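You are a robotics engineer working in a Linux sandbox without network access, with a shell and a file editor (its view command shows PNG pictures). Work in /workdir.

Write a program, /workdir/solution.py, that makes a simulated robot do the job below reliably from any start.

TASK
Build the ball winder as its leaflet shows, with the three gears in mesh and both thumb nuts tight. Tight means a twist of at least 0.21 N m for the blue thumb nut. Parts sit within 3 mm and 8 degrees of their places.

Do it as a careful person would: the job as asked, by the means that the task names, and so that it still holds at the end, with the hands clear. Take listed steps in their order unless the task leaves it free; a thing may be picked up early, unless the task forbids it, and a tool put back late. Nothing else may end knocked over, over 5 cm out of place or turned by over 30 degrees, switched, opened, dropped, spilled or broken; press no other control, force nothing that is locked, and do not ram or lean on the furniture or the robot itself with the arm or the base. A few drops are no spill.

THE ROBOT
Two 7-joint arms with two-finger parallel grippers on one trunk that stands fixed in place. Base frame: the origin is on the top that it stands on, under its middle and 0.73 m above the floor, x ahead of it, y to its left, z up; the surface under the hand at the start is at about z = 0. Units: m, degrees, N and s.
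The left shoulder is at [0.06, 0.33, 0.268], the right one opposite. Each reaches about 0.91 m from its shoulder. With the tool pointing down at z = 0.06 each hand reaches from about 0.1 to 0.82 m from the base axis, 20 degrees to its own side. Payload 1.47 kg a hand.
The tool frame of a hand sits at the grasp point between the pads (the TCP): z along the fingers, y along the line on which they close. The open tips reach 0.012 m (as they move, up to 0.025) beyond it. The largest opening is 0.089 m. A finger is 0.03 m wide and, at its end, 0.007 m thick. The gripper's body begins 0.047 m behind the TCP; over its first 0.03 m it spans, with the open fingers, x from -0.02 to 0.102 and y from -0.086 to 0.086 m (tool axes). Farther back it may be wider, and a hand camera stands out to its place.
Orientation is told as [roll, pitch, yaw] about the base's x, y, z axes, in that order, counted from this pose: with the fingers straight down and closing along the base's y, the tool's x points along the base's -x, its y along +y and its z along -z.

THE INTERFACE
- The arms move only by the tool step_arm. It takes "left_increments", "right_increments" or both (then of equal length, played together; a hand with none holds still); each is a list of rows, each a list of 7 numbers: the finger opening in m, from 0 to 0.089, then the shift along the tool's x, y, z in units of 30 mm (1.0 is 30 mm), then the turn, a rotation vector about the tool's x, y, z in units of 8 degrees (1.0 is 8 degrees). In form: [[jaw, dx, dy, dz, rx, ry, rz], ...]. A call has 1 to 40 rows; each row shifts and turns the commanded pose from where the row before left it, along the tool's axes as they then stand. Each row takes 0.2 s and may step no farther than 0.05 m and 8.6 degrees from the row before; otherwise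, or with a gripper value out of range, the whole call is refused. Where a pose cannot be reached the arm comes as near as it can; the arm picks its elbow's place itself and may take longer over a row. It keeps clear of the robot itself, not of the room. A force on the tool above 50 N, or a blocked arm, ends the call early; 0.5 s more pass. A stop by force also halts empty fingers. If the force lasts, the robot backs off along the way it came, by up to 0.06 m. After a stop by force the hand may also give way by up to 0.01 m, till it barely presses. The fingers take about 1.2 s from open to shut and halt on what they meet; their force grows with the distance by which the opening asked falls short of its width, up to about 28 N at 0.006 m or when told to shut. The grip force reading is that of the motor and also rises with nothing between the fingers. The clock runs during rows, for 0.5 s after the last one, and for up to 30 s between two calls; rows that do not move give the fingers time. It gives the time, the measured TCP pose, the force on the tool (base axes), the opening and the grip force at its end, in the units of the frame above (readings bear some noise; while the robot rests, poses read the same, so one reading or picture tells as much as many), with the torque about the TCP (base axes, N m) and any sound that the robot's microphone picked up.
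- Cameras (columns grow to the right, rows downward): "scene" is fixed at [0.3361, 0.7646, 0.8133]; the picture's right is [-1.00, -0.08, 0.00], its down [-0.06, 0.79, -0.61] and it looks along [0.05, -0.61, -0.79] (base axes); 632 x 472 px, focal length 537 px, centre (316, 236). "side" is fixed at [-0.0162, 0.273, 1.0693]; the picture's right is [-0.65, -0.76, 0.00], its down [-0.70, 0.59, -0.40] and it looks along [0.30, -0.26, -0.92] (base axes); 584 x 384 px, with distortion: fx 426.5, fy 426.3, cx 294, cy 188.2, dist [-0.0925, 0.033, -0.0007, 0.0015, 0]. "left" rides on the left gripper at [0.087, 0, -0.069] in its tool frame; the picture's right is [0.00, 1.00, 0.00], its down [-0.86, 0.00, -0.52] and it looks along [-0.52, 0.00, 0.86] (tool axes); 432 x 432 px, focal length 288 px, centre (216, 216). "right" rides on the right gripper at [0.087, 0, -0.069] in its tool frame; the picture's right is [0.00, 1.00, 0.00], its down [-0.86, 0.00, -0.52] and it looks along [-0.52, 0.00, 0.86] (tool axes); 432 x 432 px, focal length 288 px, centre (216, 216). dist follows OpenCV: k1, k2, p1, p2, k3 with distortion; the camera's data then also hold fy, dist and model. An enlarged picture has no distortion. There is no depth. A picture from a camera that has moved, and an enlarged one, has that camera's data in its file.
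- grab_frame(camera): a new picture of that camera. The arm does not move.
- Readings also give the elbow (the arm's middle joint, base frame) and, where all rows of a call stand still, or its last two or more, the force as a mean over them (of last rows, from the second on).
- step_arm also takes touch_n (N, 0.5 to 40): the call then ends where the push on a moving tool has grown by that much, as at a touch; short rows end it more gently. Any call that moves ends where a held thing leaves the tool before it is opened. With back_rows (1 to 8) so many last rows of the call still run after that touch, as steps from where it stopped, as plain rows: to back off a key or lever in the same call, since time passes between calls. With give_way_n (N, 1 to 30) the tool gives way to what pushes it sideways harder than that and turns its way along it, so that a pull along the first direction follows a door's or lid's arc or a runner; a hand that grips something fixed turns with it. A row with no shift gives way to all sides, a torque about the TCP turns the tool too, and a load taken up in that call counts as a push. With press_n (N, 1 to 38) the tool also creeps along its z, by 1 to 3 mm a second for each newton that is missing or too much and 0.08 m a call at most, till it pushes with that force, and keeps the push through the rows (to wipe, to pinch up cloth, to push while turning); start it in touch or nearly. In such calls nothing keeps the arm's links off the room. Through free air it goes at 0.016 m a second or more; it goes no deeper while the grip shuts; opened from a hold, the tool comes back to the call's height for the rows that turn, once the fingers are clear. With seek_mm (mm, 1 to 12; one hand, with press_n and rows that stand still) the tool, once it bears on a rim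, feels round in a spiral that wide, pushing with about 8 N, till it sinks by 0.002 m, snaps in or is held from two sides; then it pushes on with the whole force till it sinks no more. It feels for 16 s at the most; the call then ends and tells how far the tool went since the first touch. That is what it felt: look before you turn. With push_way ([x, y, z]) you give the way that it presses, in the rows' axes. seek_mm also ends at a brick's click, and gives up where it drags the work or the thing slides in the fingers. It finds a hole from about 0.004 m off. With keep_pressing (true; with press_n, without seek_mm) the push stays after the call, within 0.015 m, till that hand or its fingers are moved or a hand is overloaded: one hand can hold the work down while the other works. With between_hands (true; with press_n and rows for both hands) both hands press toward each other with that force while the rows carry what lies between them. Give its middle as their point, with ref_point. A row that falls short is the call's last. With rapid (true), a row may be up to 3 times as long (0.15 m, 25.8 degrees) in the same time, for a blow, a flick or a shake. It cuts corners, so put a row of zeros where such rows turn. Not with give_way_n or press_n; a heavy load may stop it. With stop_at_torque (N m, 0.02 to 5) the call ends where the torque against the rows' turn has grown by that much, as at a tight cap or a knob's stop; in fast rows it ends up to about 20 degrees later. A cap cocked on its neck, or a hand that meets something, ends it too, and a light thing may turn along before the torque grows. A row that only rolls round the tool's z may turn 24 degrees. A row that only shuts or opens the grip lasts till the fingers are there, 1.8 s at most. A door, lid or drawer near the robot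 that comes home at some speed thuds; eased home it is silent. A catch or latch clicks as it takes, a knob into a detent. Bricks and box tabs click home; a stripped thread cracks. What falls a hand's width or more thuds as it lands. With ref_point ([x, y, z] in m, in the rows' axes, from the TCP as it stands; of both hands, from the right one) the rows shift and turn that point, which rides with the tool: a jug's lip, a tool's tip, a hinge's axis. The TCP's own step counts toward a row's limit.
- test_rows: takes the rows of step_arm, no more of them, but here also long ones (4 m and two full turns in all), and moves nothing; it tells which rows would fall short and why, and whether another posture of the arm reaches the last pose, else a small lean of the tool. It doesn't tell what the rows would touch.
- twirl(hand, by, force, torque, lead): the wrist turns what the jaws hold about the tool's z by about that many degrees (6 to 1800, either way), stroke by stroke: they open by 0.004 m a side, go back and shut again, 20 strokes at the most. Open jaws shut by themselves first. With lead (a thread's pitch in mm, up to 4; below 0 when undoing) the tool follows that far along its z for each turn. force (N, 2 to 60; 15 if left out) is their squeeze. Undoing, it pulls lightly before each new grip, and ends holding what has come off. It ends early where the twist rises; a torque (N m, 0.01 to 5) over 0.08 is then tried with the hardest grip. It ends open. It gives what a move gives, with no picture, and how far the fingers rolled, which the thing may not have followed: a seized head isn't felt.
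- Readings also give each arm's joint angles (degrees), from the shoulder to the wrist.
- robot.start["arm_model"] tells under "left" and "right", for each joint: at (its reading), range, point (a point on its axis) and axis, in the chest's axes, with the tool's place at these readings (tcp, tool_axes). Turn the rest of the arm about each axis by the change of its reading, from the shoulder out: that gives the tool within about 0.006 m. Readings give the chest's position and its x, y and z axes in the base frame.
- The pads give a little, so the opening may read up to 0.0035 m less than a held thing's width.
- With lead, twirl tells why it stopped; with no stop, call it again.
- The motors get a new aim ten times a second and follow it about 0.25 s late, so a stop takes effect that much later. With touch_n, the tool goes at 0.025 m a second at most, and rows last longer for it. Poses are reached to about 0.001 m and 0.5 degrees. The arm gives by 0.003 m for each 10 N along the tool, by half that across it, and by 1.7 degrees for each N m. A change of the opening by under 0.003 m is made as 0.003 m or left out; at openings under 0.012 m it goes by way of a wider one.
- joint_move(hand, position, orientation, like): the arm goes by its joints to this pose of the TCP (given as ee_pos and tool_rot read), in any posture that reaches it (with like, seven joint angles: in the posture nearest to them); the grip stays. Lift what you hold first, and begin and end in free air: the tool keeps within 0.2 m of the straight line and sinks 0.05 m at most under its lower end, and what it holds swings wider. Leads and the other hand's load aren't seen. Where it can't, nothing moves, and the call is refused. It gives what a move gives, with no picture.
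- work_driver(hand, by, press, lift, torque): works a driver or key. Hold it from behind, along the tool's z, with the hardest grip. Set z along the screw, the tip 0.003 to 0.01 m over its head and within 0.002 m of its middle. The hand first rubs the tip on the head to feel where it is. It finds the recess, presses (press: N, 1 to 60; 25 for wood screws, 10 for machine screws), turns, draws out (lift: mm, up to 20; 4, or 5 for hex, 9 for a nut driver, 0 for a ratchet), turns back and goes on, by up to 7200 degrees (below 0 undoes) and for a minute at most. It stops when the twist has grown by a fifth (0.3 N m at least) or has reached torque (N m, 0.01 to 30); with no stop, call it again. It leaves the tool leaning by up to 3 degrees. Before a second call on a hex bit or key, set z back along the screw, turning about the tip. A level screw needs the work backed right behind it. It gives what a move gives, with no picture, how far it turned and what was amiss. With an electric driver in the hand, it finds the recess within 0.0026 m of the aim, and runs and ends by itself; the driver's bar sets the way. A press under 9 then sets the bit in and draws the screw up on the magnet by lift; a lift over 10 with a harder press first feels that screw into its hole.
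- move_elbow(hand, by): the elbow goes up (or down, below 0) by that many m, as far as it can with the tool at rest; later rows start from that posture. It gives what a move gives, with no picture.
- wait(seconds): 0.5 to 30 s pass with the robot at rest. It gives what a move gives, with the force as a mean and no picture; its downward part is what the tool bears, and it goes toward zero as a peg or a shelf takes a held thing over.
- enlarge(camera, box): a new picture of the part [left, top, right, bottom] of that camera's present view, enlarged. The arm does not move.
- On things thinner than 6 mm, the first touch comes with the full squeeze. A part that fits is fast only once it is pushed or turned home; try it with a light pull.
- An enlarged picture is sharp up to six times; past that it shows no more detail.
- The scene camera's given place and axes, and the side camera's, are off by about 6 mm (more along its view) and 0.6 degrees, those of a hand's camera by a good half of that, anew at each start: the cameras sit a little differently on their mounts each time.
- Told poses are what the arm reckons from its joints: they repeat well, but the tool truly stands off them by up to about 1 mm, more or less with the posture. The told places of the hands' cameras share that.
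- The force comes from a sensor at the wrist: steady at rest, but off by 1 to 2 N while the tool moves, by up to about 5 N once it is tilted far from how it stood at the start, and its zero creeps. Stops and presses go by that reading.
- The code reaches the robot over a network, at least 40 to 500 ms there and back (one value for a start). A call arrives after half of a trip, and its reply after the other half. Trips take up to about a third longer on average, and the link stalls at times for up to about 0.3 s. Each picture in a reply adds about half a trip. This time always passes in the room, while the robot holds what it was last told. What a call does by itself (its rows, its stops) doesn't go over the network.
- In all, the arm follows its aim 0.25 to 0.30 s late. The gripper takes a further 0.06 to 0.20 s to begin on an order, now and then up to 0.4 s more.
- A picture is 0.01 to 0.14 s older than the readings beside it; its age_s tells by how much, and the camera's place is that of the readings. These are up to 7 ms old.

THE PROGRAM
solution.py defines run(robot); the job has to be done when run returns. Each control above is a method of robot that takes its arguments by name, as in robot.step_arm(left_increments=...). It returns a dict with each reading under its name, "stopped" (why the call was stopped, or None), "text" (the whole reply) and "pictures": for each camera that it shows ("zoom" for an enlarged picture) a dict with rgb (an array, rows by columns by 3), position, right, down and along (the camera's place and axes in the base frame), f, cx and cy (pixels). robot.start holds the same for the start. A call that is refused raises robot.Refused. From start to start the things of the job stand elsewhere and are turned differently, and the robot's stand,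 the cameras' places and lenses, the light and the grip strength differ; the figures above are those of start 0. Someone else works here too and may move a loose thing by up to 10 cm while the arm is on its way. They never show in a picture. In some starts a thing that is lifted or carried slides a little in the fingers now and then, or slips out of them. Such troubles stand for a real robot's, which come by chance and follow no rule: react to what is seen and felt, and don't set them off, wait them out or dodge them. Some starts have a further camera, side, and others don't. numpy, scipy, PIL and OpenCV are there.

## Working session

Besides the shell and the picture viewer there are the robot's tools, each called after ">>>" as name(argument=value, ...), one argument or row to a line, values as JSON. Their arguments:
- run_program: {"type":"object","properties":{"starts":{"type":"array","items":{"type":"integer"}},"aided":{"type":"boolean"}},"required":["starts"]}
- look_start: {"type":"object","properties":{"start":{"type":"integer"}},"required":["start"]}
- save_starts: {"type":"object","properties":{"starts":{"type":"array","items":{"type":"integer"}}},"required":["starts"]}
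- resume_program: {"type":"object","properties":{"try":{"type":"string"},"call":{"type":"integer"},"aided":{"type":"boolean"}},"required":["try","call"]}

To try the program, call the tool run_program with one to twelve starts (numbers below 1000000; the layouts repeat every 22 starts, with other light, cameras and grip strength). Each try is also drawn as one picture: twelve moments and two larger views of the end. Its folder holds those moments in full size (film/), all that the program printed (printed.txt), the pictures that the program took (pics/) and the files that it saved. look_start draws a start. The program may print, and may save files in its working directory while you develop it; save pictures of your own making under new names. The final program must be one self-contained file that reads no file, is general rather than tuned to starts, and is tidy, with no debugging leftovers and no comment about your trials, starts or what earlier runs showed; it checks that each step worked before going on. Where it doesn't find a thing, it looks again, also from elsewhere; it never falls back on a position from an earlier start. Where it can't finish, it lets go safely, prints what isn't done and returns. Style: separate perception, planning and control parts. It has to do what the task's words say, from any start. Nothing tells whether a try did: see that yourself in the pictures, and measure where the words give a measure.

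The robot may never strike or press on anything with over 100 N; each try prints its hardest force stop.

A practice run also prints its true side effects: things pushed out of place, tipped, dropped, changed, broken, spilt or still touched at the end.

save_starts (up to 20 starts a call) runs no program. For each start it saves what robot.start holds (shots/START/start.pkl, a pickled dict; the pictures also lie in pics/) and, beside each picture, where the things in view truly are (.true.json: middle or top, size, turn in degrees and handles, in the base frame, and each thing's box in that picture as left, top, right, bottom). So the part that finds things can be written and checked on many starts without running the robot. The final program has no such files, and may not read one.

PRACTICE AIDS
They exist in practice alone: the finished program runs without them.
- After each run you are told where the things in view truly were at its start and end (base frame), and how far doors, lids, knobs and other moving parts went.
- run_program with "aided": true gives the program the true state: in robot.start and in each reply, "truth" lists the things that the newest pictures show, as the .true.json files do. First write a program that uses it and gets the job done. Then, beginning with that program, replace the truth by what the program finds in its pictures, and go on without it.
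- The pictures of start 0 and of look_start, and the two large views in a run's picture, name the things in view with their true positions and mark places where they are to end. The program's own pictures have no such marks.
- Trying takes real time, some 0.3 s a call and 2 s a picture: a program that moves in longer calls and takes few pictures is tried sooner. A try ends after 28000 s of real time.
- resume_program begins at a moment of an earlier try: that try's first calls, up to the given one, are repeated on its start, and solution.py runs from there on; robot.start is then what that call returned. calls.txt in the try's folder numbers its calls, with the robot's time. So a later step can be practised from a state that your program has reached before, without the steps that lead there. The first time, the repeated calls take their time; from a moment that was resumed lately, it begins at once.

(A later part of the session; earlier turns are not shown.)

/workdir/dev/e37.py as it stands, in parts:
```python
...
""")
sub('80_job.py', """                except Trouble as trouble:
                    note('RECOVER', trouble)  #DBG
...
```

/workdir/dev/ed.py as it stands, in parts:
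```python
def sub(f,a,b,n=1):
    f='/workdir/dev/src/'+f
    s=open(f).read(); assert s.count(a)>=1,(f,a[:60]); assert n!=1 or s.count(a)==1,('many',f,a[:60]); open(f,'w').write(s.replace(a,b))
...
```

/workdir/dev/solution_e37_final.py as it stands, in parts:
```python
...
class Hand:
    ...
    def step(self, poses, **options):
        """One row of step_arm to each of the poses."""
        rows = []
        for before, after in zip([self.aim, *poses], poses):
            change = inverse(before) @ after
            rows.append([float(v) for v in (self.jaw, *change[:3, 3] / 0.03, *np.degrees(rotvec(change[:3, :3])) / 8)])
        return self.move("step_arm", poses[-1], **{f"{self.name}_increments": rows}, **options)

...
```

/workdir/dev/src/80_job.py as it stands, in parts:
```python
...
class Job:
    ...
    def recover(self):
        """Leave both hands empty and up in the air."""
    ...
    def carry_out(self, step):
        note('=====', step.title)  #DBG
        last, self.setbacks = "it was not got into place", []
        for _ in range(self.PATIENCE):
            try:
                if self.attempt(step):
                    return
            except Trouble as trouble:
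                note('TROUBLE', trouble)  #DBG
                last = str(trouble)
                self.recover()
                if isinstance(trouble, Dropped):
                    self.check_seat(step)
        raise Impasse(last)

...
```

```bash
cd /workdir; grep -n "STEPS = " -A22 solution.py; grep -n "raise Dropped\|class Dropped\|class Trouble\|class Impasse" -A1 solution.py; grep -n "Step(" solution.py | head -3
```

```text
2182:STEPS = [
2183-    Step("bush on the spool axle", BUSH, on_base(*SPOOL_AXLE[:2], 0), SPOOL_AXLE[2]),
2184-    Step("bush on the idler axle", BUSH, on_base(*IDLER_AXLE[:2], 0), IDLER_AXLE[2]),
2185-    Step("bush on the crank axle", BUSH, on_base(*CRANK_AXLE[:2], 0), CRANK_AXLE[2]),
2186-    Step("crank gear", CRANK_GEAR, on_base(*CRANK_AXLE[:2], 4, FACING), 42.4, axle=CRANK_AXLE, twist=2.5),
2187-    Step("idler gear", IDLER, on_base(*IDLER_AXLE[:2], 4), 42.4, partner=CRANK_GEAR),
2188-    Step("spool gear", SPOOL_GEAR, on_base(*SPOOL_AXLE[:2], 4), 26, partner=IDLER),
2189-    Step("washer on the idler axle", WASHER, on_base(*IDLER_AXLE[:2], 30), 16.4, fall=4, home=3),
2190-    Step("washer on the crank axle", WASHER, on_base(*CRANK_AXLE[:2], 30), 16.4, fall=4, home=3),
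2191-    Step("thumb nut on the idler axle", NUT, on_base(*IDLER_AXLE[:2], 33), 13.4, home=7.6),
2192-    Step("thumb nut on the crank axle", NUT, on_base(*CRANK_AXLE[:2], 33), 13.4, home=7.6),
2193-    Step("crank grip", CRANK_GRIP, PIN_ON_CRANK, 40, host=CRANK_GEAR, axle=CRANK_AXLE),
2194-    Step("spool head", HEAD, on_base(0, 0, 16.2), 11.5, host=SPOOL_GEAR, axle=SPOOL_AXLE),
2195-    Step("spool disc", DISC, PIN_ON_HEAD, 57.7, host=HEAD, axle=SPOOL_AXLE),
2196-    Step("winding spool", SPOOL, PIN_ON_HEAD @ on_base(0, 0, 19.6), 38.1, host=HEAD, axle=SPOOL_AXLE),
2197-    Step("inner tension post", POST, on_base(*POST_HOLES[1], -15), 15),
2198-    Step("outer tension post", POST, on_base(*POST_HOLES[0], -15), 15),
2199-    Step("yarn guide", GUIDE, on_base(*GUIDE_HOLE, -15, 90), 15),
2200-]
2201-
2202-
2203-# =============================================================================
2204-# CONTROL
2214:class Trouble(Exception):
2215-    """A step did not go as planned."""
--
2218:class Impasse(Exception):
2219-    """The job cannot go on."""
--
2226:class Dropped(Trouble):
2227-    """A part left the fingers."""
--
2343:            raise Dropped(f"the {load.part.kind.name} slipped from the fingers")
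2344-        return stopped
--
2870:            raise Dropped(f"the {kind.name} does not sit right")
2871-        lift(hand, seat.axis, seat.entry + 12 * MM - height_over(hand, goal))
2183:    Step("bush on the spool axle", BUSH, on_base(*SPOOL_AXLE[:2], 0), SPOOL_AXLE[2]),
2184:    Step("bush on the idler axle", BUSH, on_base(*IDLER_AXLE[:2], 0), IDLER_AXLE[2]),
2185:    Step("bush on the crank axle", BUSH, on_base(*CRANK_AXLE[:2], 0), CRANK_AXLE[2]),
```

```bash
cd /workdir; sed -n 2203,2480p solution.py
```

```text
# =============================================================================
# CONTROL
# =============================================================================

OPEN, SHUT = 0.089, 0.0
ROW_SECONDS = 0.2
FIXTURES = [(Shape([lathe((0, 66), (14, 66), count=16), lathe((0, 52), (270, 52), count=16)], spacing=0.05),
             make_pose([0.06, side * 0.33, 0])) for side in (1, -1)]
FIXTURES.append((Shape([box(*CENTRE_POLE)], spacing=0.2), np.eye(4)))


class Trouble(Exception):
    """A step did not go as planned."""


class Impasse(Exception):
    """The job cannot go on."""


class Refusal(Trouble):
    """The robot would not carry out a call."""


class Dropped(Trouble):
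    """A part left the fingers."""


@dataclass
class Load:
    """A part between the fingers, with its pose in the tool's frame."""
    part: Part
    in_hand: np.ndarray
    width: float


class Rig:
    """The robot with its latest readings, and the bench that it works at."""

    def __init__(self, robot):
        self.robot, self.readings = robot, dict(robot.start)
        self.bench = Bench()
        self.hands = {name: Hand(self, name) for name in HANDS}

    def call(self, control, **arguments):
        try:
            reply = getattr(self.robot, control)(**arguments)
        except self.robot.Refused as refusal:
            raise Refusal(f"{control} refused: {refusal}") from refusal
        if "left_ee_pos" in reply:
            self.readings = reply
        return reply


class Hand:
    """One arm with its gripper and camera."""

    def __init__(self, rig, name):
        self.rig, self.name, self.bench = rig, name, rig.bench
        start = rig.robot.start
        self.arm = Arm(start["arm_model"][name], np.array(start["chest position"]))
        self.side = np.sign(self.arm.shoulder[1])
        self.optics = Optics(inverse(self.tool) @ told_pose(start["pictures"][name]))
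        self.jaw, self.load = OPEN, None
        self.barred = []                            # tool poses at which something went wrong
        self.aim, self.steady = self.tool, True     # the commanded pose, and whether the arm has come to rest

    def reading(self, key):
        return np.array(self.rig.readings[f"{self.name}_{key}"], float)

    @property
    def other(self):
        return next(hand for hand in self.rig.hands.values() if hand is not self)

    @property
    def tool(self):
        matrix = Rotation.from_euler("xyz", self.reading("tool_rot"), degrees=True).as_matrix()
        return make_pose(self.reading("ee_pos"), matrix @ TOOL_DOWN)

    @property
    def joints(self):
        return self.reading("joint angles")

    @property
    def opening(self):
        return float(self.reading("opening"))

    @property
    def force(self):
        return self.reading("contact_force")

    @property
    def held(self):
        """The pose of the part between the fingers."""
        return self.tool @ self.load.in_hand

    @property
    def cloud(self):
        load = self.load
        return loaded_cloud(load.part.kind, load.in_hand, load.width) if load else jaw_cloud(self.opening)

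    def parking(self):
        """The posture in which this arm waits, out of the other's way."""
        tool = make_pose([0.3, 0.38 * self.side, 0.38], tool_down(0, 10))
        return self.airspace().postures(tool)[0][0]

    def space(self, *without, leeway=0.0):
        """Where this hand may work once the other arm is parked."""
        return Space(self.arm, self.bench.blocks(*without), self.other.arm, self.other.parking, self.barred, leeway)

    def visit(self, seat):
        """A way to bring the load to a seat, if need be with less room than was planned, or None."""
        load = self.load
        sites = (seat.site(self.space(leeway=leeway), load.part.kind) for leeway in (0, 1.5 * MM))
        return next(filter(None, (site.visit(inverse(centred(load.in_hand)), load.width) for site in sites)), None)

    def airspace(self):
        """Where this hand may travel: above all that could stand on the bench."""
        level = SAFE_LEVEL - (25 if self.bench.parts else 8) * MM
        blanket = slab((-1000, 1000), (-1000, 1000), (-200, level / MM))
        return Space(self.arm, self.bench.blocks() + [blanket], self.other.arm, self.other.joints)

    @contextlib.contextmanager
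    def venture(self, tool):
        """If the way to this pose leads into trouble, later plans shun it."""
        self.barred.append(tool)
        yield
        self.barred.pop()

    # ---- moves

    def move(self, control, aim, **arguments):
        """Call a control that moves this hand toward an aim.  Returns why it was stopped, if it was."""
        reply = self.rig.call(control, **arguments)
        stopped, self.steady = reply["stopped"], False
        self.aim = self.tool if stopped or aim is None or "out of reach" in reply["text"] else aim
        if self.load and self.jaw == SHUT and self.opening < max(self.load.width - 6 * MM, MM):
            load, self.load = self.load, None
            self.bench.lose(load.part, apply(self.tool, [0, 0, 0.02]))
            self.set_jaw(load.width + JAW_PLAY)     # they may have shut on a thinner piece of it
            raise Dropped(f"the {load.part.kind.name} slipped from the fingers")
        return stopped

    def step(self, poses, **options):
        """One row of step_arm to each of the poses."""
        rows = []
        for before, after in zip([self.aim, *poses], poses):
            change = inverse(before) @ after
            rows.append([float(v) for v in (self.jaw, *change[:3, 3] / 0.03, *np.degrees(rotvec(change[:3, :3])) / 8)])
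        return self.move("step_arm", poses[-1], **{f"{self.name}_increments": rows}, **options)

    def line_to(self, goal, speed, turn_speed=30.0):
        """A pose for each row of a straight move, at these speeds per second."""
        shift, spin = (goal - self.aim)[:3, 3], rotvec(goal[:3, :3] @ self.aim[:3, :3].T)
        seconds = max(np.linalg.norm(shift) / speed, np.degrees(np.linalg.norm(spin)) / turn_speed)
        count = int(np.clip(np.ceil(seconds / ROW_SECONDS), 1, 40))
        return [make_pose(self.aim[:3, 3] + share * shift, rotation(share * spin) @ self.aim[:3, :3])
                for share in np.arange(1, count + 1) / count]

    def miss(self, goal):
        """How far the tool is from a pose, counting a turn by what it does 3 cm away."""
        change = inverse(self.tool) @ goal
        return float(np.linalg.norm(change[:3, 3]) + 0.03 * np.linalg.norm(rotvec(change[:3, :3])))

    def glide(self, goal, speed=0.1, within=1.8 * MM):
        """Go straight to a pose through free air."""
        for _ in range(2):
            stopped = self.step(self.line_to(goal, speed))
            if stopped:
                raise Trouble(f"the {self.name} hand was stopped: {stopped}")
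            if self.miss(goal) > within:
                self.come_to_rest()
            if self.miss(goal) <= within:
                return
            self.aim = self.tool
        if self.miss(goal) > within + 2 * MM:
            raise Trouble(f"the {self.name} hand falls short of its goal")

    def feel(self, direction, steps, touch):
        """Go along a direction, a row for each step, till the push grows by touch newtons."""
        start, direction = self.aim, unit(direction)
        stopped = self.step([shifted(start, way * direction) for way in np.cumsum(steps)], touch_n=touch)
        if stopped and "row's line" in stopped:
            self.aim = shifted(start, direction * ((self.tool - start)[:3, 3] @ direction))
        return stopped

    def press(self, direction, force, **options):
        """Push along a direction with so many newtons, and ease off again."""
        way = (self.aim[:3, :3].T @ direction).tolist()
        self.step([self.aim] * 5, press_n=force, push_way=way, **options)
        self.hop(self.joints, self.tool)

    def set_jaw(self, opening):
        self.jaw = min(opening, OPEN)
        self.step([self.aim])

    def hop(self, joints, tool=None):
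        tool = self.arm.tools(joints)[0] if tool is None else tool
        angles = Rotation.from_matrix(tool[:3, :3] @ TOOL_DOWN).as_euler("xyz", degrees=True)
        return self.move("joint_move", tool, hand=self.name, position=tool[:3, 3].tolist(),
                         orientation=angles.tolist(), like=joints.tolist())

    def sweep(self, goal, most=60.0):
        """Go to a posture along a straight line of the joints, in hops of so many degrees at most."""
        start = self.joints
        count = int(np.abs(goal - start).max() / most) + 1
        for share in np.arange(1, count + 1) / count:
            try:
                stopped = self.hop(start + share * (goal - start))
            except Refusal:
                if most < 20:
                    raise
                return self.sweep(goal, most / 2)
            if stopped:
                self.hop(start + (share - 1 / count) * (goal - start))
                raise Trouble(f"the {self.name} arm was stopped: {stopped}")

    def rise(self):
        """Go straight up to travelling height."""
        high = aloft(self.space(), self.aim, self.cloud)
        if self.miss(high) > 5 * MM:
            self.glide(high, within=10 * MM)

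    def step_aside(self):
        """Go a little way sideways, to where there is most room overhead, if the way there is clear."""
        space, cloud = self.space(), self.cloud
        goals = [shifted(self.aim, turn(EZ, angle) @ EX * 0.03) for angle in range(0, 360, 45)]
        goals = [goal for goal in goals if space.things.clearance(cloud, between([self.aim, goal])[1:]) > 2 * MM]
        if goals:
            self.glide(max(goals, key=lambda goal: space.obstacles.clearance(
                cloud, between([goal, shifted(goal, 0.1 * EZ)]), 0.06)), within=10 * MM)

    def travel(self, posture):
        if np.abs(posture - self.joints).max() > 1:
            path = self.airspace().route(self.joints, posture, self.cloud)
            if path is None:
                raise Trouble(f"no way for the {self.name} arm")
            for waypoint in path:
                self.sweep(waypoint)

    def park(self):
        if np.abs(self.parking - self.joints).max() > 8:
            self.travel(self.parking)

    # ---- pictures

    def screens(self):
        """The robot's own pieces that may stand before this hand's camera."""
        screens = [(finger_shape(int(self.opening / MM)), self.tool)] + FIXTURES
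        for hand, links in ((self, BALL_LINKS < 5), (self.other, BALL_LINKS < 7)):
            screens += [(ball_shape(int(radius / MM)), make_pose(centre))
                        for centre, radius in zip(hand.arm.balls(hand.joints)[0, links], BALL_RADII[links])]
        return screens

    def come_to_rest(self):
        if not self.steady:
            self.rig.call("wait", seconds=0.6)
            self.steady = True

    def picture(self):
        self.come_to_rest()
        reply = self.rig.call("grab_frame", camera=self.name)
        return View(reply["pictures"][self.name], self.optics, self.tool, self.screens())

    def close_up(self, points, margin=8 * MM):
        """An enlarged picture that takes in these points and a margin round them."""
        self.come_to_rest()
        local = apply(inverse(self.tool @ self.optics.mount), points)
        pixels = 216 + 288 * local[:, :2] / np.maximum(local[:, 2:], 0.01)
        low, high = np.clip(pixels.min(0), 0, 432), np.clip(pixels.max(0), 0, 432)
        side = int(max((high - low).max() + 2 * 288 * margin / max(local[:, 2].mean(), 0.01), 72))
        if side > 380:
            return self.picture()
        left, top = (int(v) for v in np.clip((low + high - side) / 2, 0, 432 - side))
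        reply = self.rig.call("enlarge", camera=self.name, box=[left, top, left + side, top + side])
        return View(reply["pictures"]["zoom"], self.optics, self.tool, self.screens())
```

```bash
cd /workdir/dev; cat > e38.py <<'EOF'
from ed import sub
sub('80_job.py', """                last = str(trouble)
                self.recover()
""", """                last = str(trouble)
                print(f"Setback at the {step.title}: {last}.")
                self.recover()
""")
EOF
python3 e38.py; python3 build.py --final; cd ..; diff dev/solution_e37_final.py solution.py; cp solution.py dev/solution_e38_final.py; python3 -c "import solution"
```

```text
3100a3101
>                 print(f"Setback at the {step.title}: {last}.")
```

>>> run_program(
  starts=[402,404,406,408,409,411,420,421],
)

```text
start 402: the program ran to its end; ended at 1816 s after 909 calls; force stops 0; side effects: none; picture: runs/046_start402/film.png
truly, at the start (base frame, m): flanged brass bush middle [0.358, 0.36, 0.024], turned 129.0 degrees; flanged brass bush middle [0.529, 0.293, 0.024], turned 113.0 degrees; flanged brass bush middle [0.448, 0.288, 0.024], turned -109.0 degrees; large crank gear middle [0.35, 0.26, 0.035], turned -90.0 degrees; white idler gear middle [0.19, 0.305, 0.022], turned -2.0 degrees; black spool gear middle [0.201, 0.215, 0.023], turned 87.0 degrees; steel axle washer middle [0.225, 0.08, 0.019], turned -90.0 degrees; steel axle washer middle [0.225, 0.02, 0.019], turned -90.0 degrees; crank grip middle [0.258, 0.348, 0.037], turned -98.0 degrees; slanted spool head middle [0.467, -0.168, 0.064], turned 19.0 degrees; spool disc middle [0.484, -0.434, 0.019], turned -117.0 degrees; winding spool middle [0.531, -0.285, 0.048], turned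 148.0 degrees; wire yarn guide middle [0.335, -0.39, 0.08], turned -90.0 degrees; green tension post middle [0.229, -0.296, 0.035], turned -14.0 degrees; green tension post middle [0.28, -0.427, 0.035], turned 50.0 degrees; blue thumb nut middle [0.384, -0.205, 0.02], turned -36.0 degrees
truly, at the end (base frame, m): flanged brass bush middle [0.355, 0.061, 0.044], turned 38.0 degrees; flanged brass bush middle [0.354, -0.024, 0.044], turned -127.0 degrees; flanged brass bush middle [0.355, -0.076, 0.044], turned 126.0 degrees; large crank gear middle [0.355, 0.061, 0.059], turned -94.0 degrees; white idler gear middle [0.354, -0.024, 0.045], turned 93.0 degrees; black spool gear middle [0.355, -0.076, 0.047], turned 90.0 degrees; steel axle washer middle [0.355, -0.023, 0.06], turned 135.0 degrees; steel axle washer middle [0.355, 0.061, 0.06], turned -135.0 degrees; crank grip middle [0.357, 0.101, 0.072], turned 2.0 degrees; slanted spool head middle [0.355, -0.079, 0.104], turned -90.0 degrees; spool disc middle [0.355, -0.08, 0.114], turned 168.0 degrees; winding spool middle [0.355, -0.1, 0.158], turned -29.0 degrees; wire yarn guide middle [0.299, -0.136, 0.083], turned -90.0 degrees; green tension post middle [0.293, -0.093, 0.04], turned 132.0 degrees; green tension post middle [0.293, -0.05, 0.04], turned 50.0 degrees; blue thumb nut middle [0.355, -0.023, 0.072], turned 170.0 degrees
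Setback at the crank grip: the crank grip slipped from the fingers.
Setback at the crank grip: the crank grip does not sit right.
The ball winder is built.

start 404: the program ran to its end; ended at 1443 s after 782 calls; force stops 0; side effects: none; picture: runs/046_start404/film.png
truly, at the start (base frame, m): flanged brass bush middle [0.367, 0.363, 0.024], turned -53.0 degrees; flanged brass bush middle [0.537, 0.407, 0.024], turned -20.0 degrees; flanged brass bush middle [0.503, 0.094, 0.024], turned -95.0 degrees; large crank gear middle [0.446, 0.247, 0.035], turned 91.0 degrees; white idler gear middle [0.248, 0.405, 0.022], turned -46.0 degrees; black spool gear middle [0.254, 0.297, 0.023], turned 34.0 degrees; steel axle washer middle [0.225, 0.08, 0.019], turned -90.0 degrees; steel axle washer middle [0.225, 0.02, 0.019], turned -90.0 degrees; crank grip middle [0.234, 0.196, 0.037], turned -19.0 degrees; slanted spool head middle [0.504, -0.052, 0.064], turned 103.0 degrees; spool disc middle [0.532, -0.332, 0.019], turned -7.0 degrees; winding spool middle [0.291, -0.377, 0.048], turned 132.0 degrees; wire yarn guide middle [0.335, -0.39, 0.08], turned -90.0 degrees; green tension post middle [0.239, -0.399, 0.035], turned 149.0 degrees; green tension post middle [0.399, -0.447, 0.026], turned -78.0 degrees; blue thumb nut middle [0.405, -0.251, 0.02], turned 80.0 degrees
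truly, at the end (base frame, m): flanged brass bush middle [0.355, 0.062, 0.044], turned 172.0 degrees; flanged brass bush middle [0.356, -0.075, 0.044], turned -50.0 degrees; flanged brass bush middle [0.355, -0.023, 0.044], turned 116.0 degrees; large crank gear middle [0.355, 0.062, 0.059], turned -90.0 degrees; white idler gear middle [0.355, -0.023, 0.045], turned -167.0 degrees; black spool gear middle [0.356, -0.075, 0.047], turned 90.0 degrees; steel axle washer middle [0.355, -0.023, 0.06], turned -136.0 degrees; steel axle washer middle [0.355, 0.062, 0.06], turned 28.0 degrees; crank grip middle [0.354, 0.103, 0.072], turned -93.0 degrees; slanted spool head middle [0.356, -0.079, 0.104], turned -90.0 degrees; spool disc middle [0.356, -0.08, 0.114], turned -158.0 degrees; winding spool middle [0.356, -0.1, 0.158], turned 120.0 degrees; wire yarn guide middle [0.3, -0.136, 0.083], turned -90.0 degrees; green tension post middle [0.294, -0.05, 0.04], turned -18.0 degrees; green tension post middle [0.293, -0.092, 0.04], turned 146.0 degrees; blue thumb nut middle [0.355, -0.023, 0.072], turned 106.0 degrees
The ball winder is built.

start 406: the program ran to its end; ended at 2002 s after 895 calls; force stops 0; side effects: none; picture: runs/046_start406/film.png
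truly, at the start (base frame, m): flanged brass bush middle [0.428, 0.399, 0.01], turned -30.0 degrees; flanged brass bush middle [0.172, 0.273, 0.019], turned -170.0 degrees; flanged brass bush middle [0.464, 0.122, 0.024], turned -14.0 degrees; large crank gear middle [0.296, 0.355, 0.035], turned 148.0 degrees; white idler gear middle [0.508, 0.34, 0.022], turned -146.0 degrees; black spool gear middle [0.193, 0.196, 0.023], turned 4.0 degrees; steel axle washer middle [0.225, 0.03, 0.019], turned -90.0 degrees; steel axle washer middle [0.225, -0.03, 0.019], turned -90.0 degrees; crank grip middle [0.261, 0.239, 0.037], turned 94.0 degrees; slanted spool head middle [0.339, -0.285, 0.064], turned 4.0 degrees; spool disc middle [0.466, -0.448, 0.019], turned -47.0 degrees; winding spool middle [0.272, -0.399, 0.048], turned -96.0 degrees; wire yarn guide middle [0.335, -0.44, 0.08], turned -90.0 degrees; green tension post middle [0.255, -0.455, 0.035], turned -47.0 degrees; green tension post middle [0.527, -0.191, 0.035], turned 122.0 degrees; blue thumb nut middle [0.203, -0.217, 0.02], turned -104.0 degrees
truly, at the end (base frame, m): flanged brass bush middle [0.355, 0.012, 0.044], turned -152.0 degrees; flanged brass bush middle [0.355, -0.072, 0.044], turned -125.0 degrees; flanged brass bush middle [0.355, -0.125, 0.044], turned 88.0 degrees; large crank gear middle [0.355, 0.012, 0.059], turned -90.0 degrees; white idler gear middle [0.355, -0.072, 0.045], turned 91.0 degrees; black spool gear middle [0.355, -0.126, 0.047], turned 0.0 degrees; steel axle washer middle [0.355, 0.012, 0.06], turned -134.0 degrees; steel axle washer middle [0.355, -0.073, 0.06], turned 120.0 degrees; crank grip middle [0.354, 0.053, 0.072], turned -146.0 degrees; slanted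 spool head middle [0.355, -0.129, 0.104], turned -90.0 degrees; spool disc middle [0.356, -0.13, 0.114], turned 178.0 degrees; winding spool middle [0.355, -0.15, 0.158], turned -113.0 degrees; wire yarn guide middle [0.299, -0.186, 0.083], turned -89.0 degrees; green tension post middle [0.293, -0.1, 0.04], turned 118.0 degrees; green tension post middle [0.293, -0.142, 0.04], turned -167.0 degrees; blue thumb nut middle [0.355, 0.012, 0.072], turned -30.0 degrees
The ball winder is built.

start 408: the program ran to its end; ended at 1585 s after 831 calls; force stops 0; side effects: none; picture: runs/046_start408/film.png
truly, at the start (base frame, m): flanged brass bush middle [0.318, 0.483, 0.015], turned -135.0 degrees; flanged brass bush middle [0.453, 0.146, 0.024], turned -11.0 degrees; flanged brass bush middle [0.122, -0.026, 0.019], turned -131.0 degrees; large crank gear middle [0.3, 0.31, 0.035], turned -90.0 degrees; white idler gear middle [0.177, 0.295, 0.022], turned 159.0 degrees; black spool gear middle [0.141, 0.459, 0.023], turned 30.0 degrees; steel axle washer middle [0.175, 0.13, 0.019], turned -90.0 degrees; steel axle washer middle [0.175, 0.07, 0.019], turned -90.0 degrees; crank grip middle [0.179, 0.369, 0.037], turned -57.0 degrees; slanted spool head middle [0.138, -0.16, 0.064], turned -64.0 degrees; spool disc middle [0.432, -0.092, 0.019], turned 103.0 degrees; winding spool middle [0.208, -0.138, 0.048], turned 106.0 degrees; wire yarn guide middle [0.285, -0.34, 0.08], turned -90.0 degrees; green tension post middle [0.484, -0.278, 0.035], turned 156.0 degrees; green tension post middle [0.317, -0.287, 0.035], turned -83.0 degrees; blue thumb nut middle [0.276, 0.215, 0.02], turned -12.0 degrees
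truly, at the end (base frame, m): flanged brass bush middle [0.305, 0.027, 0.044], turned -21.0 degrees; flanged brass bush middle [0.305, -0.025, 0.044], turned 20.0 degrees; flanged brass bush middle [0.305, 0.112, 0.044], turned -90.0 degrees; large crank gear middle [0.305, 0.111, 0.059], turned -90.0 degrees; white idler gear middle [0.305, 0.027, 0.045], turned -115.0 degrees; black spool gear middle [0.305, -0.025, 0.047], turned -1.0 degrees; steel axle washer middle [0.305, 0.112, 0.06], turned 101.0 degrees; steel axle washer middle [0.305, 0.027, 0.06], turned 79.0 degrees; crank grip middle [0.306, 0.152, 0.072], turned -102.0 degrees; slanted spool head middle [0.306, -0.029, 0.104], turned -89.0 degrees; spool disc middle [0.306, -0.03, 0.114], turned 151.0 degrees; winding spool middle [0.306, -0.05, 0.158], turned -71.0 degrees; wire yarn guide middle [0.249, -0.086, 0.083], turned 91.0 degrees; green tension post middle [0.243, 0.0, 0.04], turned -128.0 degrees; green tension post middle [0.243, -0.042, 0.04], turned 8.0 degrees; blue thumb nut middle [0.305, 0.027, 0.072], turned -122.0 degrees
The ball winder is built.

start 409: the program ran to its end; ended at 1828 s after 921 calls; force stops 0; side effects: none; picture: runs/046_start409/film.png
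truly, at the start (base frame, m): flanged brass bush middle [0.217, 0.445, 0.024], turned 93.0 degrees; flanged brass bush middle [0.34, 0.22, 0.024], turned 70.0 degrees; flanged brass bush middle [0.264, 0.261, 0.024], turned -113.0 degrees; large crank gear middle [0.469, 0.301, 0.035], turned -68.0 degrees; white idler gear middle [0.489, 0.476, 0.02], turned 81.0 degrees; black spool gear middle [0.322, 0.387, 0.023], turned -47.0 degrees; steel axle washer middle [0.225, 0.13, 0.019], turned -90.0 degrees; steel axle washer middle [0.225, 0.07, 0.019], turned -90.0 degrees; crank grip middle [0.476, 0.076, 0.037], turned 137.0 degrees; slanted spool head middle [0.235, -0.331, 0.064], turned -71.0 degrees; spool disc middle [0.496, -0.341, 0.019], turned 105.0 degrees; winding spool middle [0.117, 0.07, 0.016], turned -94.0 degrees; wire yarn guide middle [0.335, -0.34, 0.08], turned -90.0 degrees; green tension post middle [0.445, -0.082, 0.035], turned -87.0 degrees; green tension post middle [0.385, -0.15, 0.035], turned -137.0 degrees; blue thumb nut middle [0.312, -0.228, 0.02], turned -88.0 degrees
truly, at the end (base frame, m): flanged brass bush middle [0.355, 0.112, 0.044], turned 85.0 degrees; flanged brass bush middle [0.355, -0.025, 0.044], turned -20.0 degrees; flanged brass bush middle [0.355, 0.028, 0.044], turned -108.0 degrees; large crank gear middle [0.355, 0.112, 0.059], turned -91.0 degrees; white idler gear middle [0.355, 0.028, 0.045], turned 64.0 degrees; black spool gear middle [0.355, -0.025, 0.047], turned 89.0 degrees; steel axle washer middle [0.355, 0.112, 0.06], turned -167.0 degrees; steel axle washer middle [0.355, 0.028, 0.06], turned -72.0 degrees; crank grip middle [0.356, 0.153, 0.072], turned -27.0 degrees; slanted spool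 head middle [0.356, -0.029, 0.104], turned -91.0 degrees; spool disc middle [0.356, -0.029, 0.114], turned -43.0 degrees; winding spool middle [0.355, -0.05, 0.158], turned -81.0 degrees; wire yarn guide middle [0.299, -0.085, 0.083], turned 90.0 degrees; green tension post middle [0.292, -0.041, 0.04], turned 18.0 degrees; green tension post middle [0.293, 0.0, 0.04], turned -137.0 degrees; blue thumb nut middle [0.355, 0.112, 0.072], turned 44.0 degrees
Setback at the bush on the idler axle: the brass bush slipped from the fingers.
Setback at the winding spool: there is no way to take the winding spool.
The ball winder is built.

start 411: the program ran to its end; ended at 1701 s after 839 calls; force stops 0; side effects: none; picture: runs/046_start411/film.png
truly, at the start (base frame, m): flanged brass bush middle [0.259, 0.334, 0.024], turned 86.0 degrees; flanged brass bush middle [0.494, 0.345, 0.024], turned -47.0 degrees; flanged brass bush middle [0.489, 0.229, 0.024], turned 77.0 degrees; large crank gear middle [0.35, 0.31, 0.035], turned -90.0 degrees; white idler gear middle [0.225, 0.469, 0.022], turned 173.0 degrees; black spool gear middle [0.493, 0.475, 0.022], turned 138.0 degrees; steel axle washer middle [0.225, 0.13, 0.019], turned -90.0 degrees; steel axle washer middle [0.225, 0.07, 0.019], turned -90.0 degrees; crank grip middle [0.536, 0.284, 0.037], turned 28.0 degrees; slanted spool head middle [0.393, -0.306, 0.064], turned 37.0 degrees; spool disc middle [0.189, -0.133, 0.019], turned 88.0 degrees; winding spool middle [0.218, -0.028, 0.048], turned -179.0 degrees; wire yarn guide middle [0.335, -0.34, 0.08], turned -90.0 degrees; green tension post middle [0.177, 0.043, 0.026], turned 41.0 degrees; green tension post middle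 [0.431, -0.238, 0.035], turned 98.0 degrees; blue thumb nut middle [0.505, -0.111, 0.02], turned 19.0 degrees
truly, at the end (base frame, m): flanged brass bush middle [0.355, 0.111, 0.044], turned 71.0 degrees; flanged brass bush middle [0.355, -0.026, 0.044], turned -28.0 degrees; flanged brass bush middle [0.355, 0.027, 0.044], turned -134.0 degrees; large crank gear middle [0.355, 0.111, 0.059], turned -92.0 degrees; white idler gear middle [0.355, 0.026, 0.045], turned 170.0 degrees; black spool gear middle [0.355, -0.026, 0.047], turned 179.0 degrees; steel axle washer middle [0.355, 0.112, 0.06], turned -163.0 degrees; steel axle washer middle [0.355, 0.027, 0.06], turned -134.0 degrees; crank grip middle [0.356, 0.152, 0.072], turned 87.0 degrees; slanted spool head middle [0.356, -0.03, 0.104], turned -90.0 degrees; spool disc middle [0.356, -0.03, 0.114], turned -140.0 degrees; winding spool middle [0.355, -0.051, 0.158], turned 90.0 degrees; wire yarn guide middle [0.299, -0.086, 0.083], turned 89.0 degrees; green tension post middle [0.293, -0.043, 0.04], turned -34.0 degrees; green tension post middle [0.293, 0.0, 0.04], turned -157.0 degrees; blue thumb nut middle [0.355, 0.027, 0.072], turned -64.0 degrees
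Setback at the bush on the crank axle: no way for the right arm.
Setback at the bush on the crank axle: no way for the right arm.
The ball winder is built.

start 420: the program ran to its end; ended at 6535 s after 3682 calls; force stops 0; side effects: none; picture: runs/046_start420/film.png
truly, at the start (base frame, m): flanged brass bush middle [0.506, 0.364, 0.024], turned -150.0 degrees; flanged brass bush middle [0.434, 0.222, 0.024], turned 91.0 degrees; flanged brass bush middle [0.198, 0.262, 0.024], turned -111.0 degrees; large crank gear middle [0.35, 0.31, 0.035], turned -90.0 degrees; white idler gear middle [0.498, 0.447, 0.022], turned -43.0 degrees; black spool gear middle [0.272, 0.462, 0.023], turned -47.0 degrees; steel axle washer middle [0.225, 0.13, 0.019], turned -90.0 degrees; steel axle washer middle [0.225, 0.07, 0.019], turned -90.0 degrees; crank grip middle [0.208, 0.385, 0.037], turned 68.0 degrees; slanted spool head middle [0.517, 0.074, 0.064], turned -135.0 degrees; spool disc middle [0.472, -0.315, 0.019], turned 111.0 degrees; winding spool middle [0.304, -0.164, 0.048], turned 100.0 degrees; wire yarn guide middle [0.335, -0.34, 0.08], turned -90.0 degrees; green tension post middle [0.151, -0.066, 0.008], turned -94.0 degrees; green tension post middle [0.306, -0.35, 0.035], turned -82.0 degrees; blue thumb nut middle [0.194, -0.177, 0.02], turned -24.0 degrees
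truly, at the end (base frame, m): flanged brass bush middle [0.355, 0.112, 0.044], turned 165.0 degrees; flanged brass bush middle [0.355, -0.026, 0.044], turned -11.0 degrees; flanged brass bush middle [0.355, 0.027, 0.044], turned -36.0 degrees; large crank gear middle [0.355, 0.111, 0.059], turned -90.0 degrees; white idler gear middle [0.355, 0.027, 0.045], turned -92.0 degrees; black spool gear middle [0.355, -0.025, 0.047], turned -1.0 degrees; steel axle washer middle [0.355, 0.112, 0.06], turned -136.0 degrees; steel axle washer middle [0.355, 0.027, 0.06], turned -136.0 degrees; crank grip middle [0.355, 0.152, 0.072], turned -54.0 degrees; slanted spool head middle [0.355, -0.029, 0.104], turned -91.0 degrees; spool disc middle [0.355, -0.03, 0.114], turned -15.0 degrees; winding spool middle [0.355, -0.05, 0.158], turned 11.0 degrees; wire yarn guide middle [0.335, -0.34, 0.08], turned -90.0 degrees; green tension post middle [0.312, 0.042, 0.037], turned -155.0 degrees; green tension post middle [0.293, -0.043, 0.04], turned -103.0 degrees; blue thumb nut middle [0.355, 0.027, 0.072], turned 123.0 degrees
Setback at the bush on the idler axle: the brass bush slipped from the fingers.
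Setback at the bush on the crank axle: there is no way to set the brass bush down as it is held.
Setback at the spool gear: the spool gear does not go on.
Setback at the spool gear: the spool gear slipped from the fingers.
Setback at the thumb nut on the idler axle: the thumb nut holds fast.
Setback at the spool disc: the spool disc slipped from the fingers.
Setback at the inner tension post: the tension post does not sit right.
Setback at the inner tension post: the tension post slipped from the fingers.
Setback at the inner tension post: there is no way to take the tension post.
Setback at the inner tension post: there is no way to take the tension post.
Setback at the inner tension post: the right hand falls short of its goal.
Setback at the inner tension post: the tension post slipped from the fingers.
Setback at the inner tension post: there is no way to take the tension post.
Stopped: there is no way to take the tension post.  Not done: inner tension post, outer tension post, yarn guide.

start 421: the program ran to its end; ended at 1884 s after 899 calls; force stops 0; side effects: none; picture: runs/046_start421/film.png
truly, at the start (base frame, m): flanged brass bush middle [0.305, 0.416, 0.024], turned -30.0 degrees; flanged brass bush middle [0.241, 0.343, 0.024], turned -70.0 degrees; flanged brass bush middle [0.477, 0.076, 0.024], turned -70.0 degrees; large crank gear middle [0.275, 0.227, 0.035], turned 171.0 degrees; white idler gear middle [0.439, 0.172, 0.022], turned -143.0 degrees; black spool gear middle [0.496, 0.385, 0.023], turned 120.0 degrees; steel axle washer middle [0.175, 0.08, 0.019], turned -90.0 degrees; steel axle washer middle [0.175, 0.02, 0.019], turned -90.0 degrees; crank grip middle [0.508, 0.236, 0.037], turned 73.0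 degrees; slanted spool head middle [0.411, -0.16, 0.064], turned 90.0 degrees; spool disc middle [0.199, -0.454, 0.017], turned -29.0 degrees; winding spool middle [0.351, -0.426, 0.048], turned 88.0 degrees; wire yarn guide middle [0.285, -0.39, 0.08], turned -90.0 degrees; green tension post middle [0.333, -0.284, 0.035], turned 83.0 degrees; green tension post middle [0.231, -0.216, 0.035], turned 173.0 degrees; blue thumb nut middle [0.125, 0.027, 0.014], turned -25.0 degrees
truly, at the end (base frame, m): flanged brass bush middle [0.305, -0.023, 0.044], turned -149.0 degrees; flanged brass bush middle [0.305, 0.062, 0.044], turned -175.0 degrees; flanged brass bush middle [0.305, -0.076, 0.044], turned 80.0 degrees; large crank gear middle [0.305, 0.062, 0.059], turned -90.0 degrees; white idler gear middle [0.305, -0.023, 0.045], turned 64.0 degrees; black spool gear middle [0.306, -0.076, 0.047], turned -180.0 degrees; steel axle washer middle [0.305, -0.023, 0.06], turned -5.0 degrees; steel axle washer middle [0.305, 0.062, 0.06], turned -87.0 degrees; crank grip middle [0.305, 0.102, 0.072], turned -140.0 degrees; slanted spool head middle [0.306, -0.08, 0.104], turned -90.0 degrees; spool disc middle [0.307, -0.081, 0.114], turned 74.0 degrees; winding spool middle [0.306, -0.101, 0.158], turned 152.0 degrees; wire yarn guide middle [0.249, -0.136, 0.083], turned 91.0 degrees; green tension post middle [0.244, -0.05, 0.04], turned -127.0 degrees; green tension post middle [0.243, -0.093, 0.04], turned -82.0 degrees; blue thumb nut middle [0.305, 0.062, 0.072], turned -147.0 degrees
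Setback at the bush on the idler axle: no way for the right arm.
Setback at the bush on the crank axle: no way for the right arm.
The ball winder is built.
```

View /workdir/runs/046_start420/film.png

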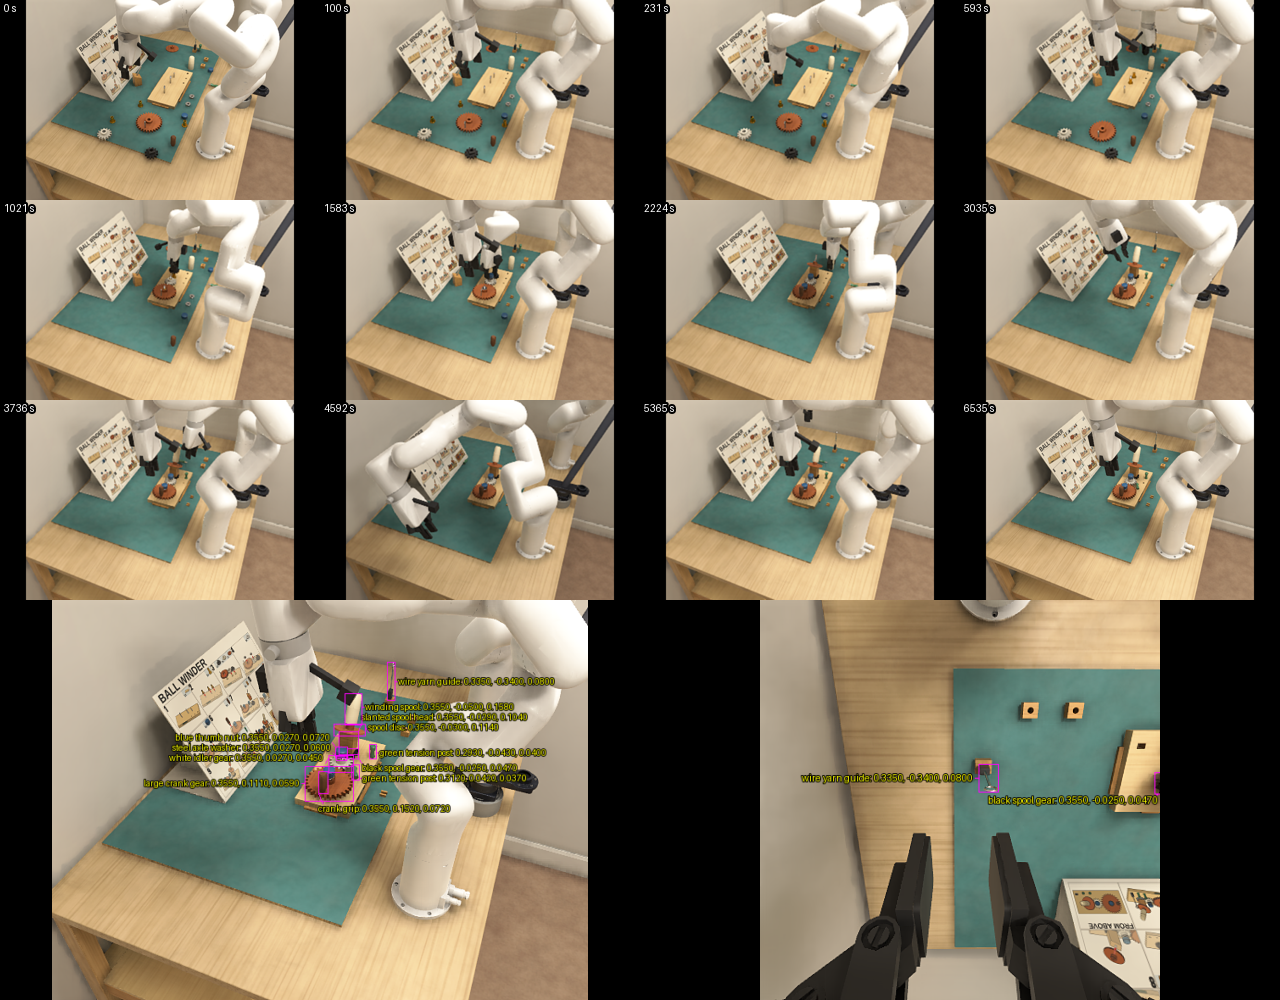

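```bash
cd /workdir/runs/046_start420; ls pics | grep -c png; ls pics | grep png | sort -n | head -3;  ls pics | grep png | sort -n | tail -3; grep -n twirl calls.txt; cat pics/$(ls pics | grep json | sort -n | tail -1); awk '{t=$2; if (t-p>25) print $0, t-p; p=t}' calls.txt | tail -50
```

```text
764
000_left.png
000_right.png
000_scene.png
3757_zoom.png
3763_zoom.png
3768_zoom.png
837:837 1510.1 s twirl
852:852 1582.8 s twirl
854:854 1647.0 s twirl
856:856 1685.2 s twirl
892:892 1801.9 s twirl
894:894 1865.0 s twirl
896:896 1902.7 s twirl
{"position": [0.4288, 0.1088, 0.2578], "right": [0.5004, -0.8658, -0.002], "down": [-0.7356, -0.4264, 0.5264], "along": [-0.4566, -0.262, -0.8502], "f": 1636.3, "cx": 193.3, "cy": 227.4, "age_s": 0.044}115 206.6 s joint_move 32.2
852 1582.8 s twirl 53.8
854 1647.0 s twirl 62.7
856 1685.2 s twirl 36.7
892 1801.9 s twirl 63.3
894 1865.0 s twirl 61.5
896 1902.7 s twirl 36.1
3659 6504.3 s joint_move 32.1
```

```bash
cd /workdir/runs/046_start420; cat > /tmp/sheet.py <<'EOF'
import sys,glob,os
from PIL import Image,ImageDraw
d,lo,hi,n,out=sys.argv[1],int(sys.argv[2]),int(sys.argv[3]),int(sys.argv[4]),sys.argv[5]
fs=sorted(glob.glob(d+'/pics/*.png'),key=lambda f:int(os.path.basename(f).split('_')[0]))
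fs=[f for f in fs if lo<=int(os.path.basename(f).split('_')[0])<=hi]
print(len(fs))
step=max(1,-(-len(fs)//n)); fs=fs[::step]
S=200;C=8
W=Image.new('RGB',(S*C,S*(-(-len(fs)//C))))
for i,f in enumerate(fs):
    im=Image.open(f).convert('RGB').resize((S,S)); ImageDraw.Draw(im).text((3,3),os.path.basename(f)[:-4],fill=(255,255,0)); W.paste(im,((i%C)*S,(i//C)*S))
W.save(out)
EOF
grep -n " 22[0-9][0-9]\.[0-9] s" calls.txt | sed -n '1p;$p'; python3 /tmp/sheet.py . 1130 1420 56 /tmp/s1.png
```

```text
1069:1069 2200.6 s joint_move
1120:1120 2298.6 s joint_move
57
```

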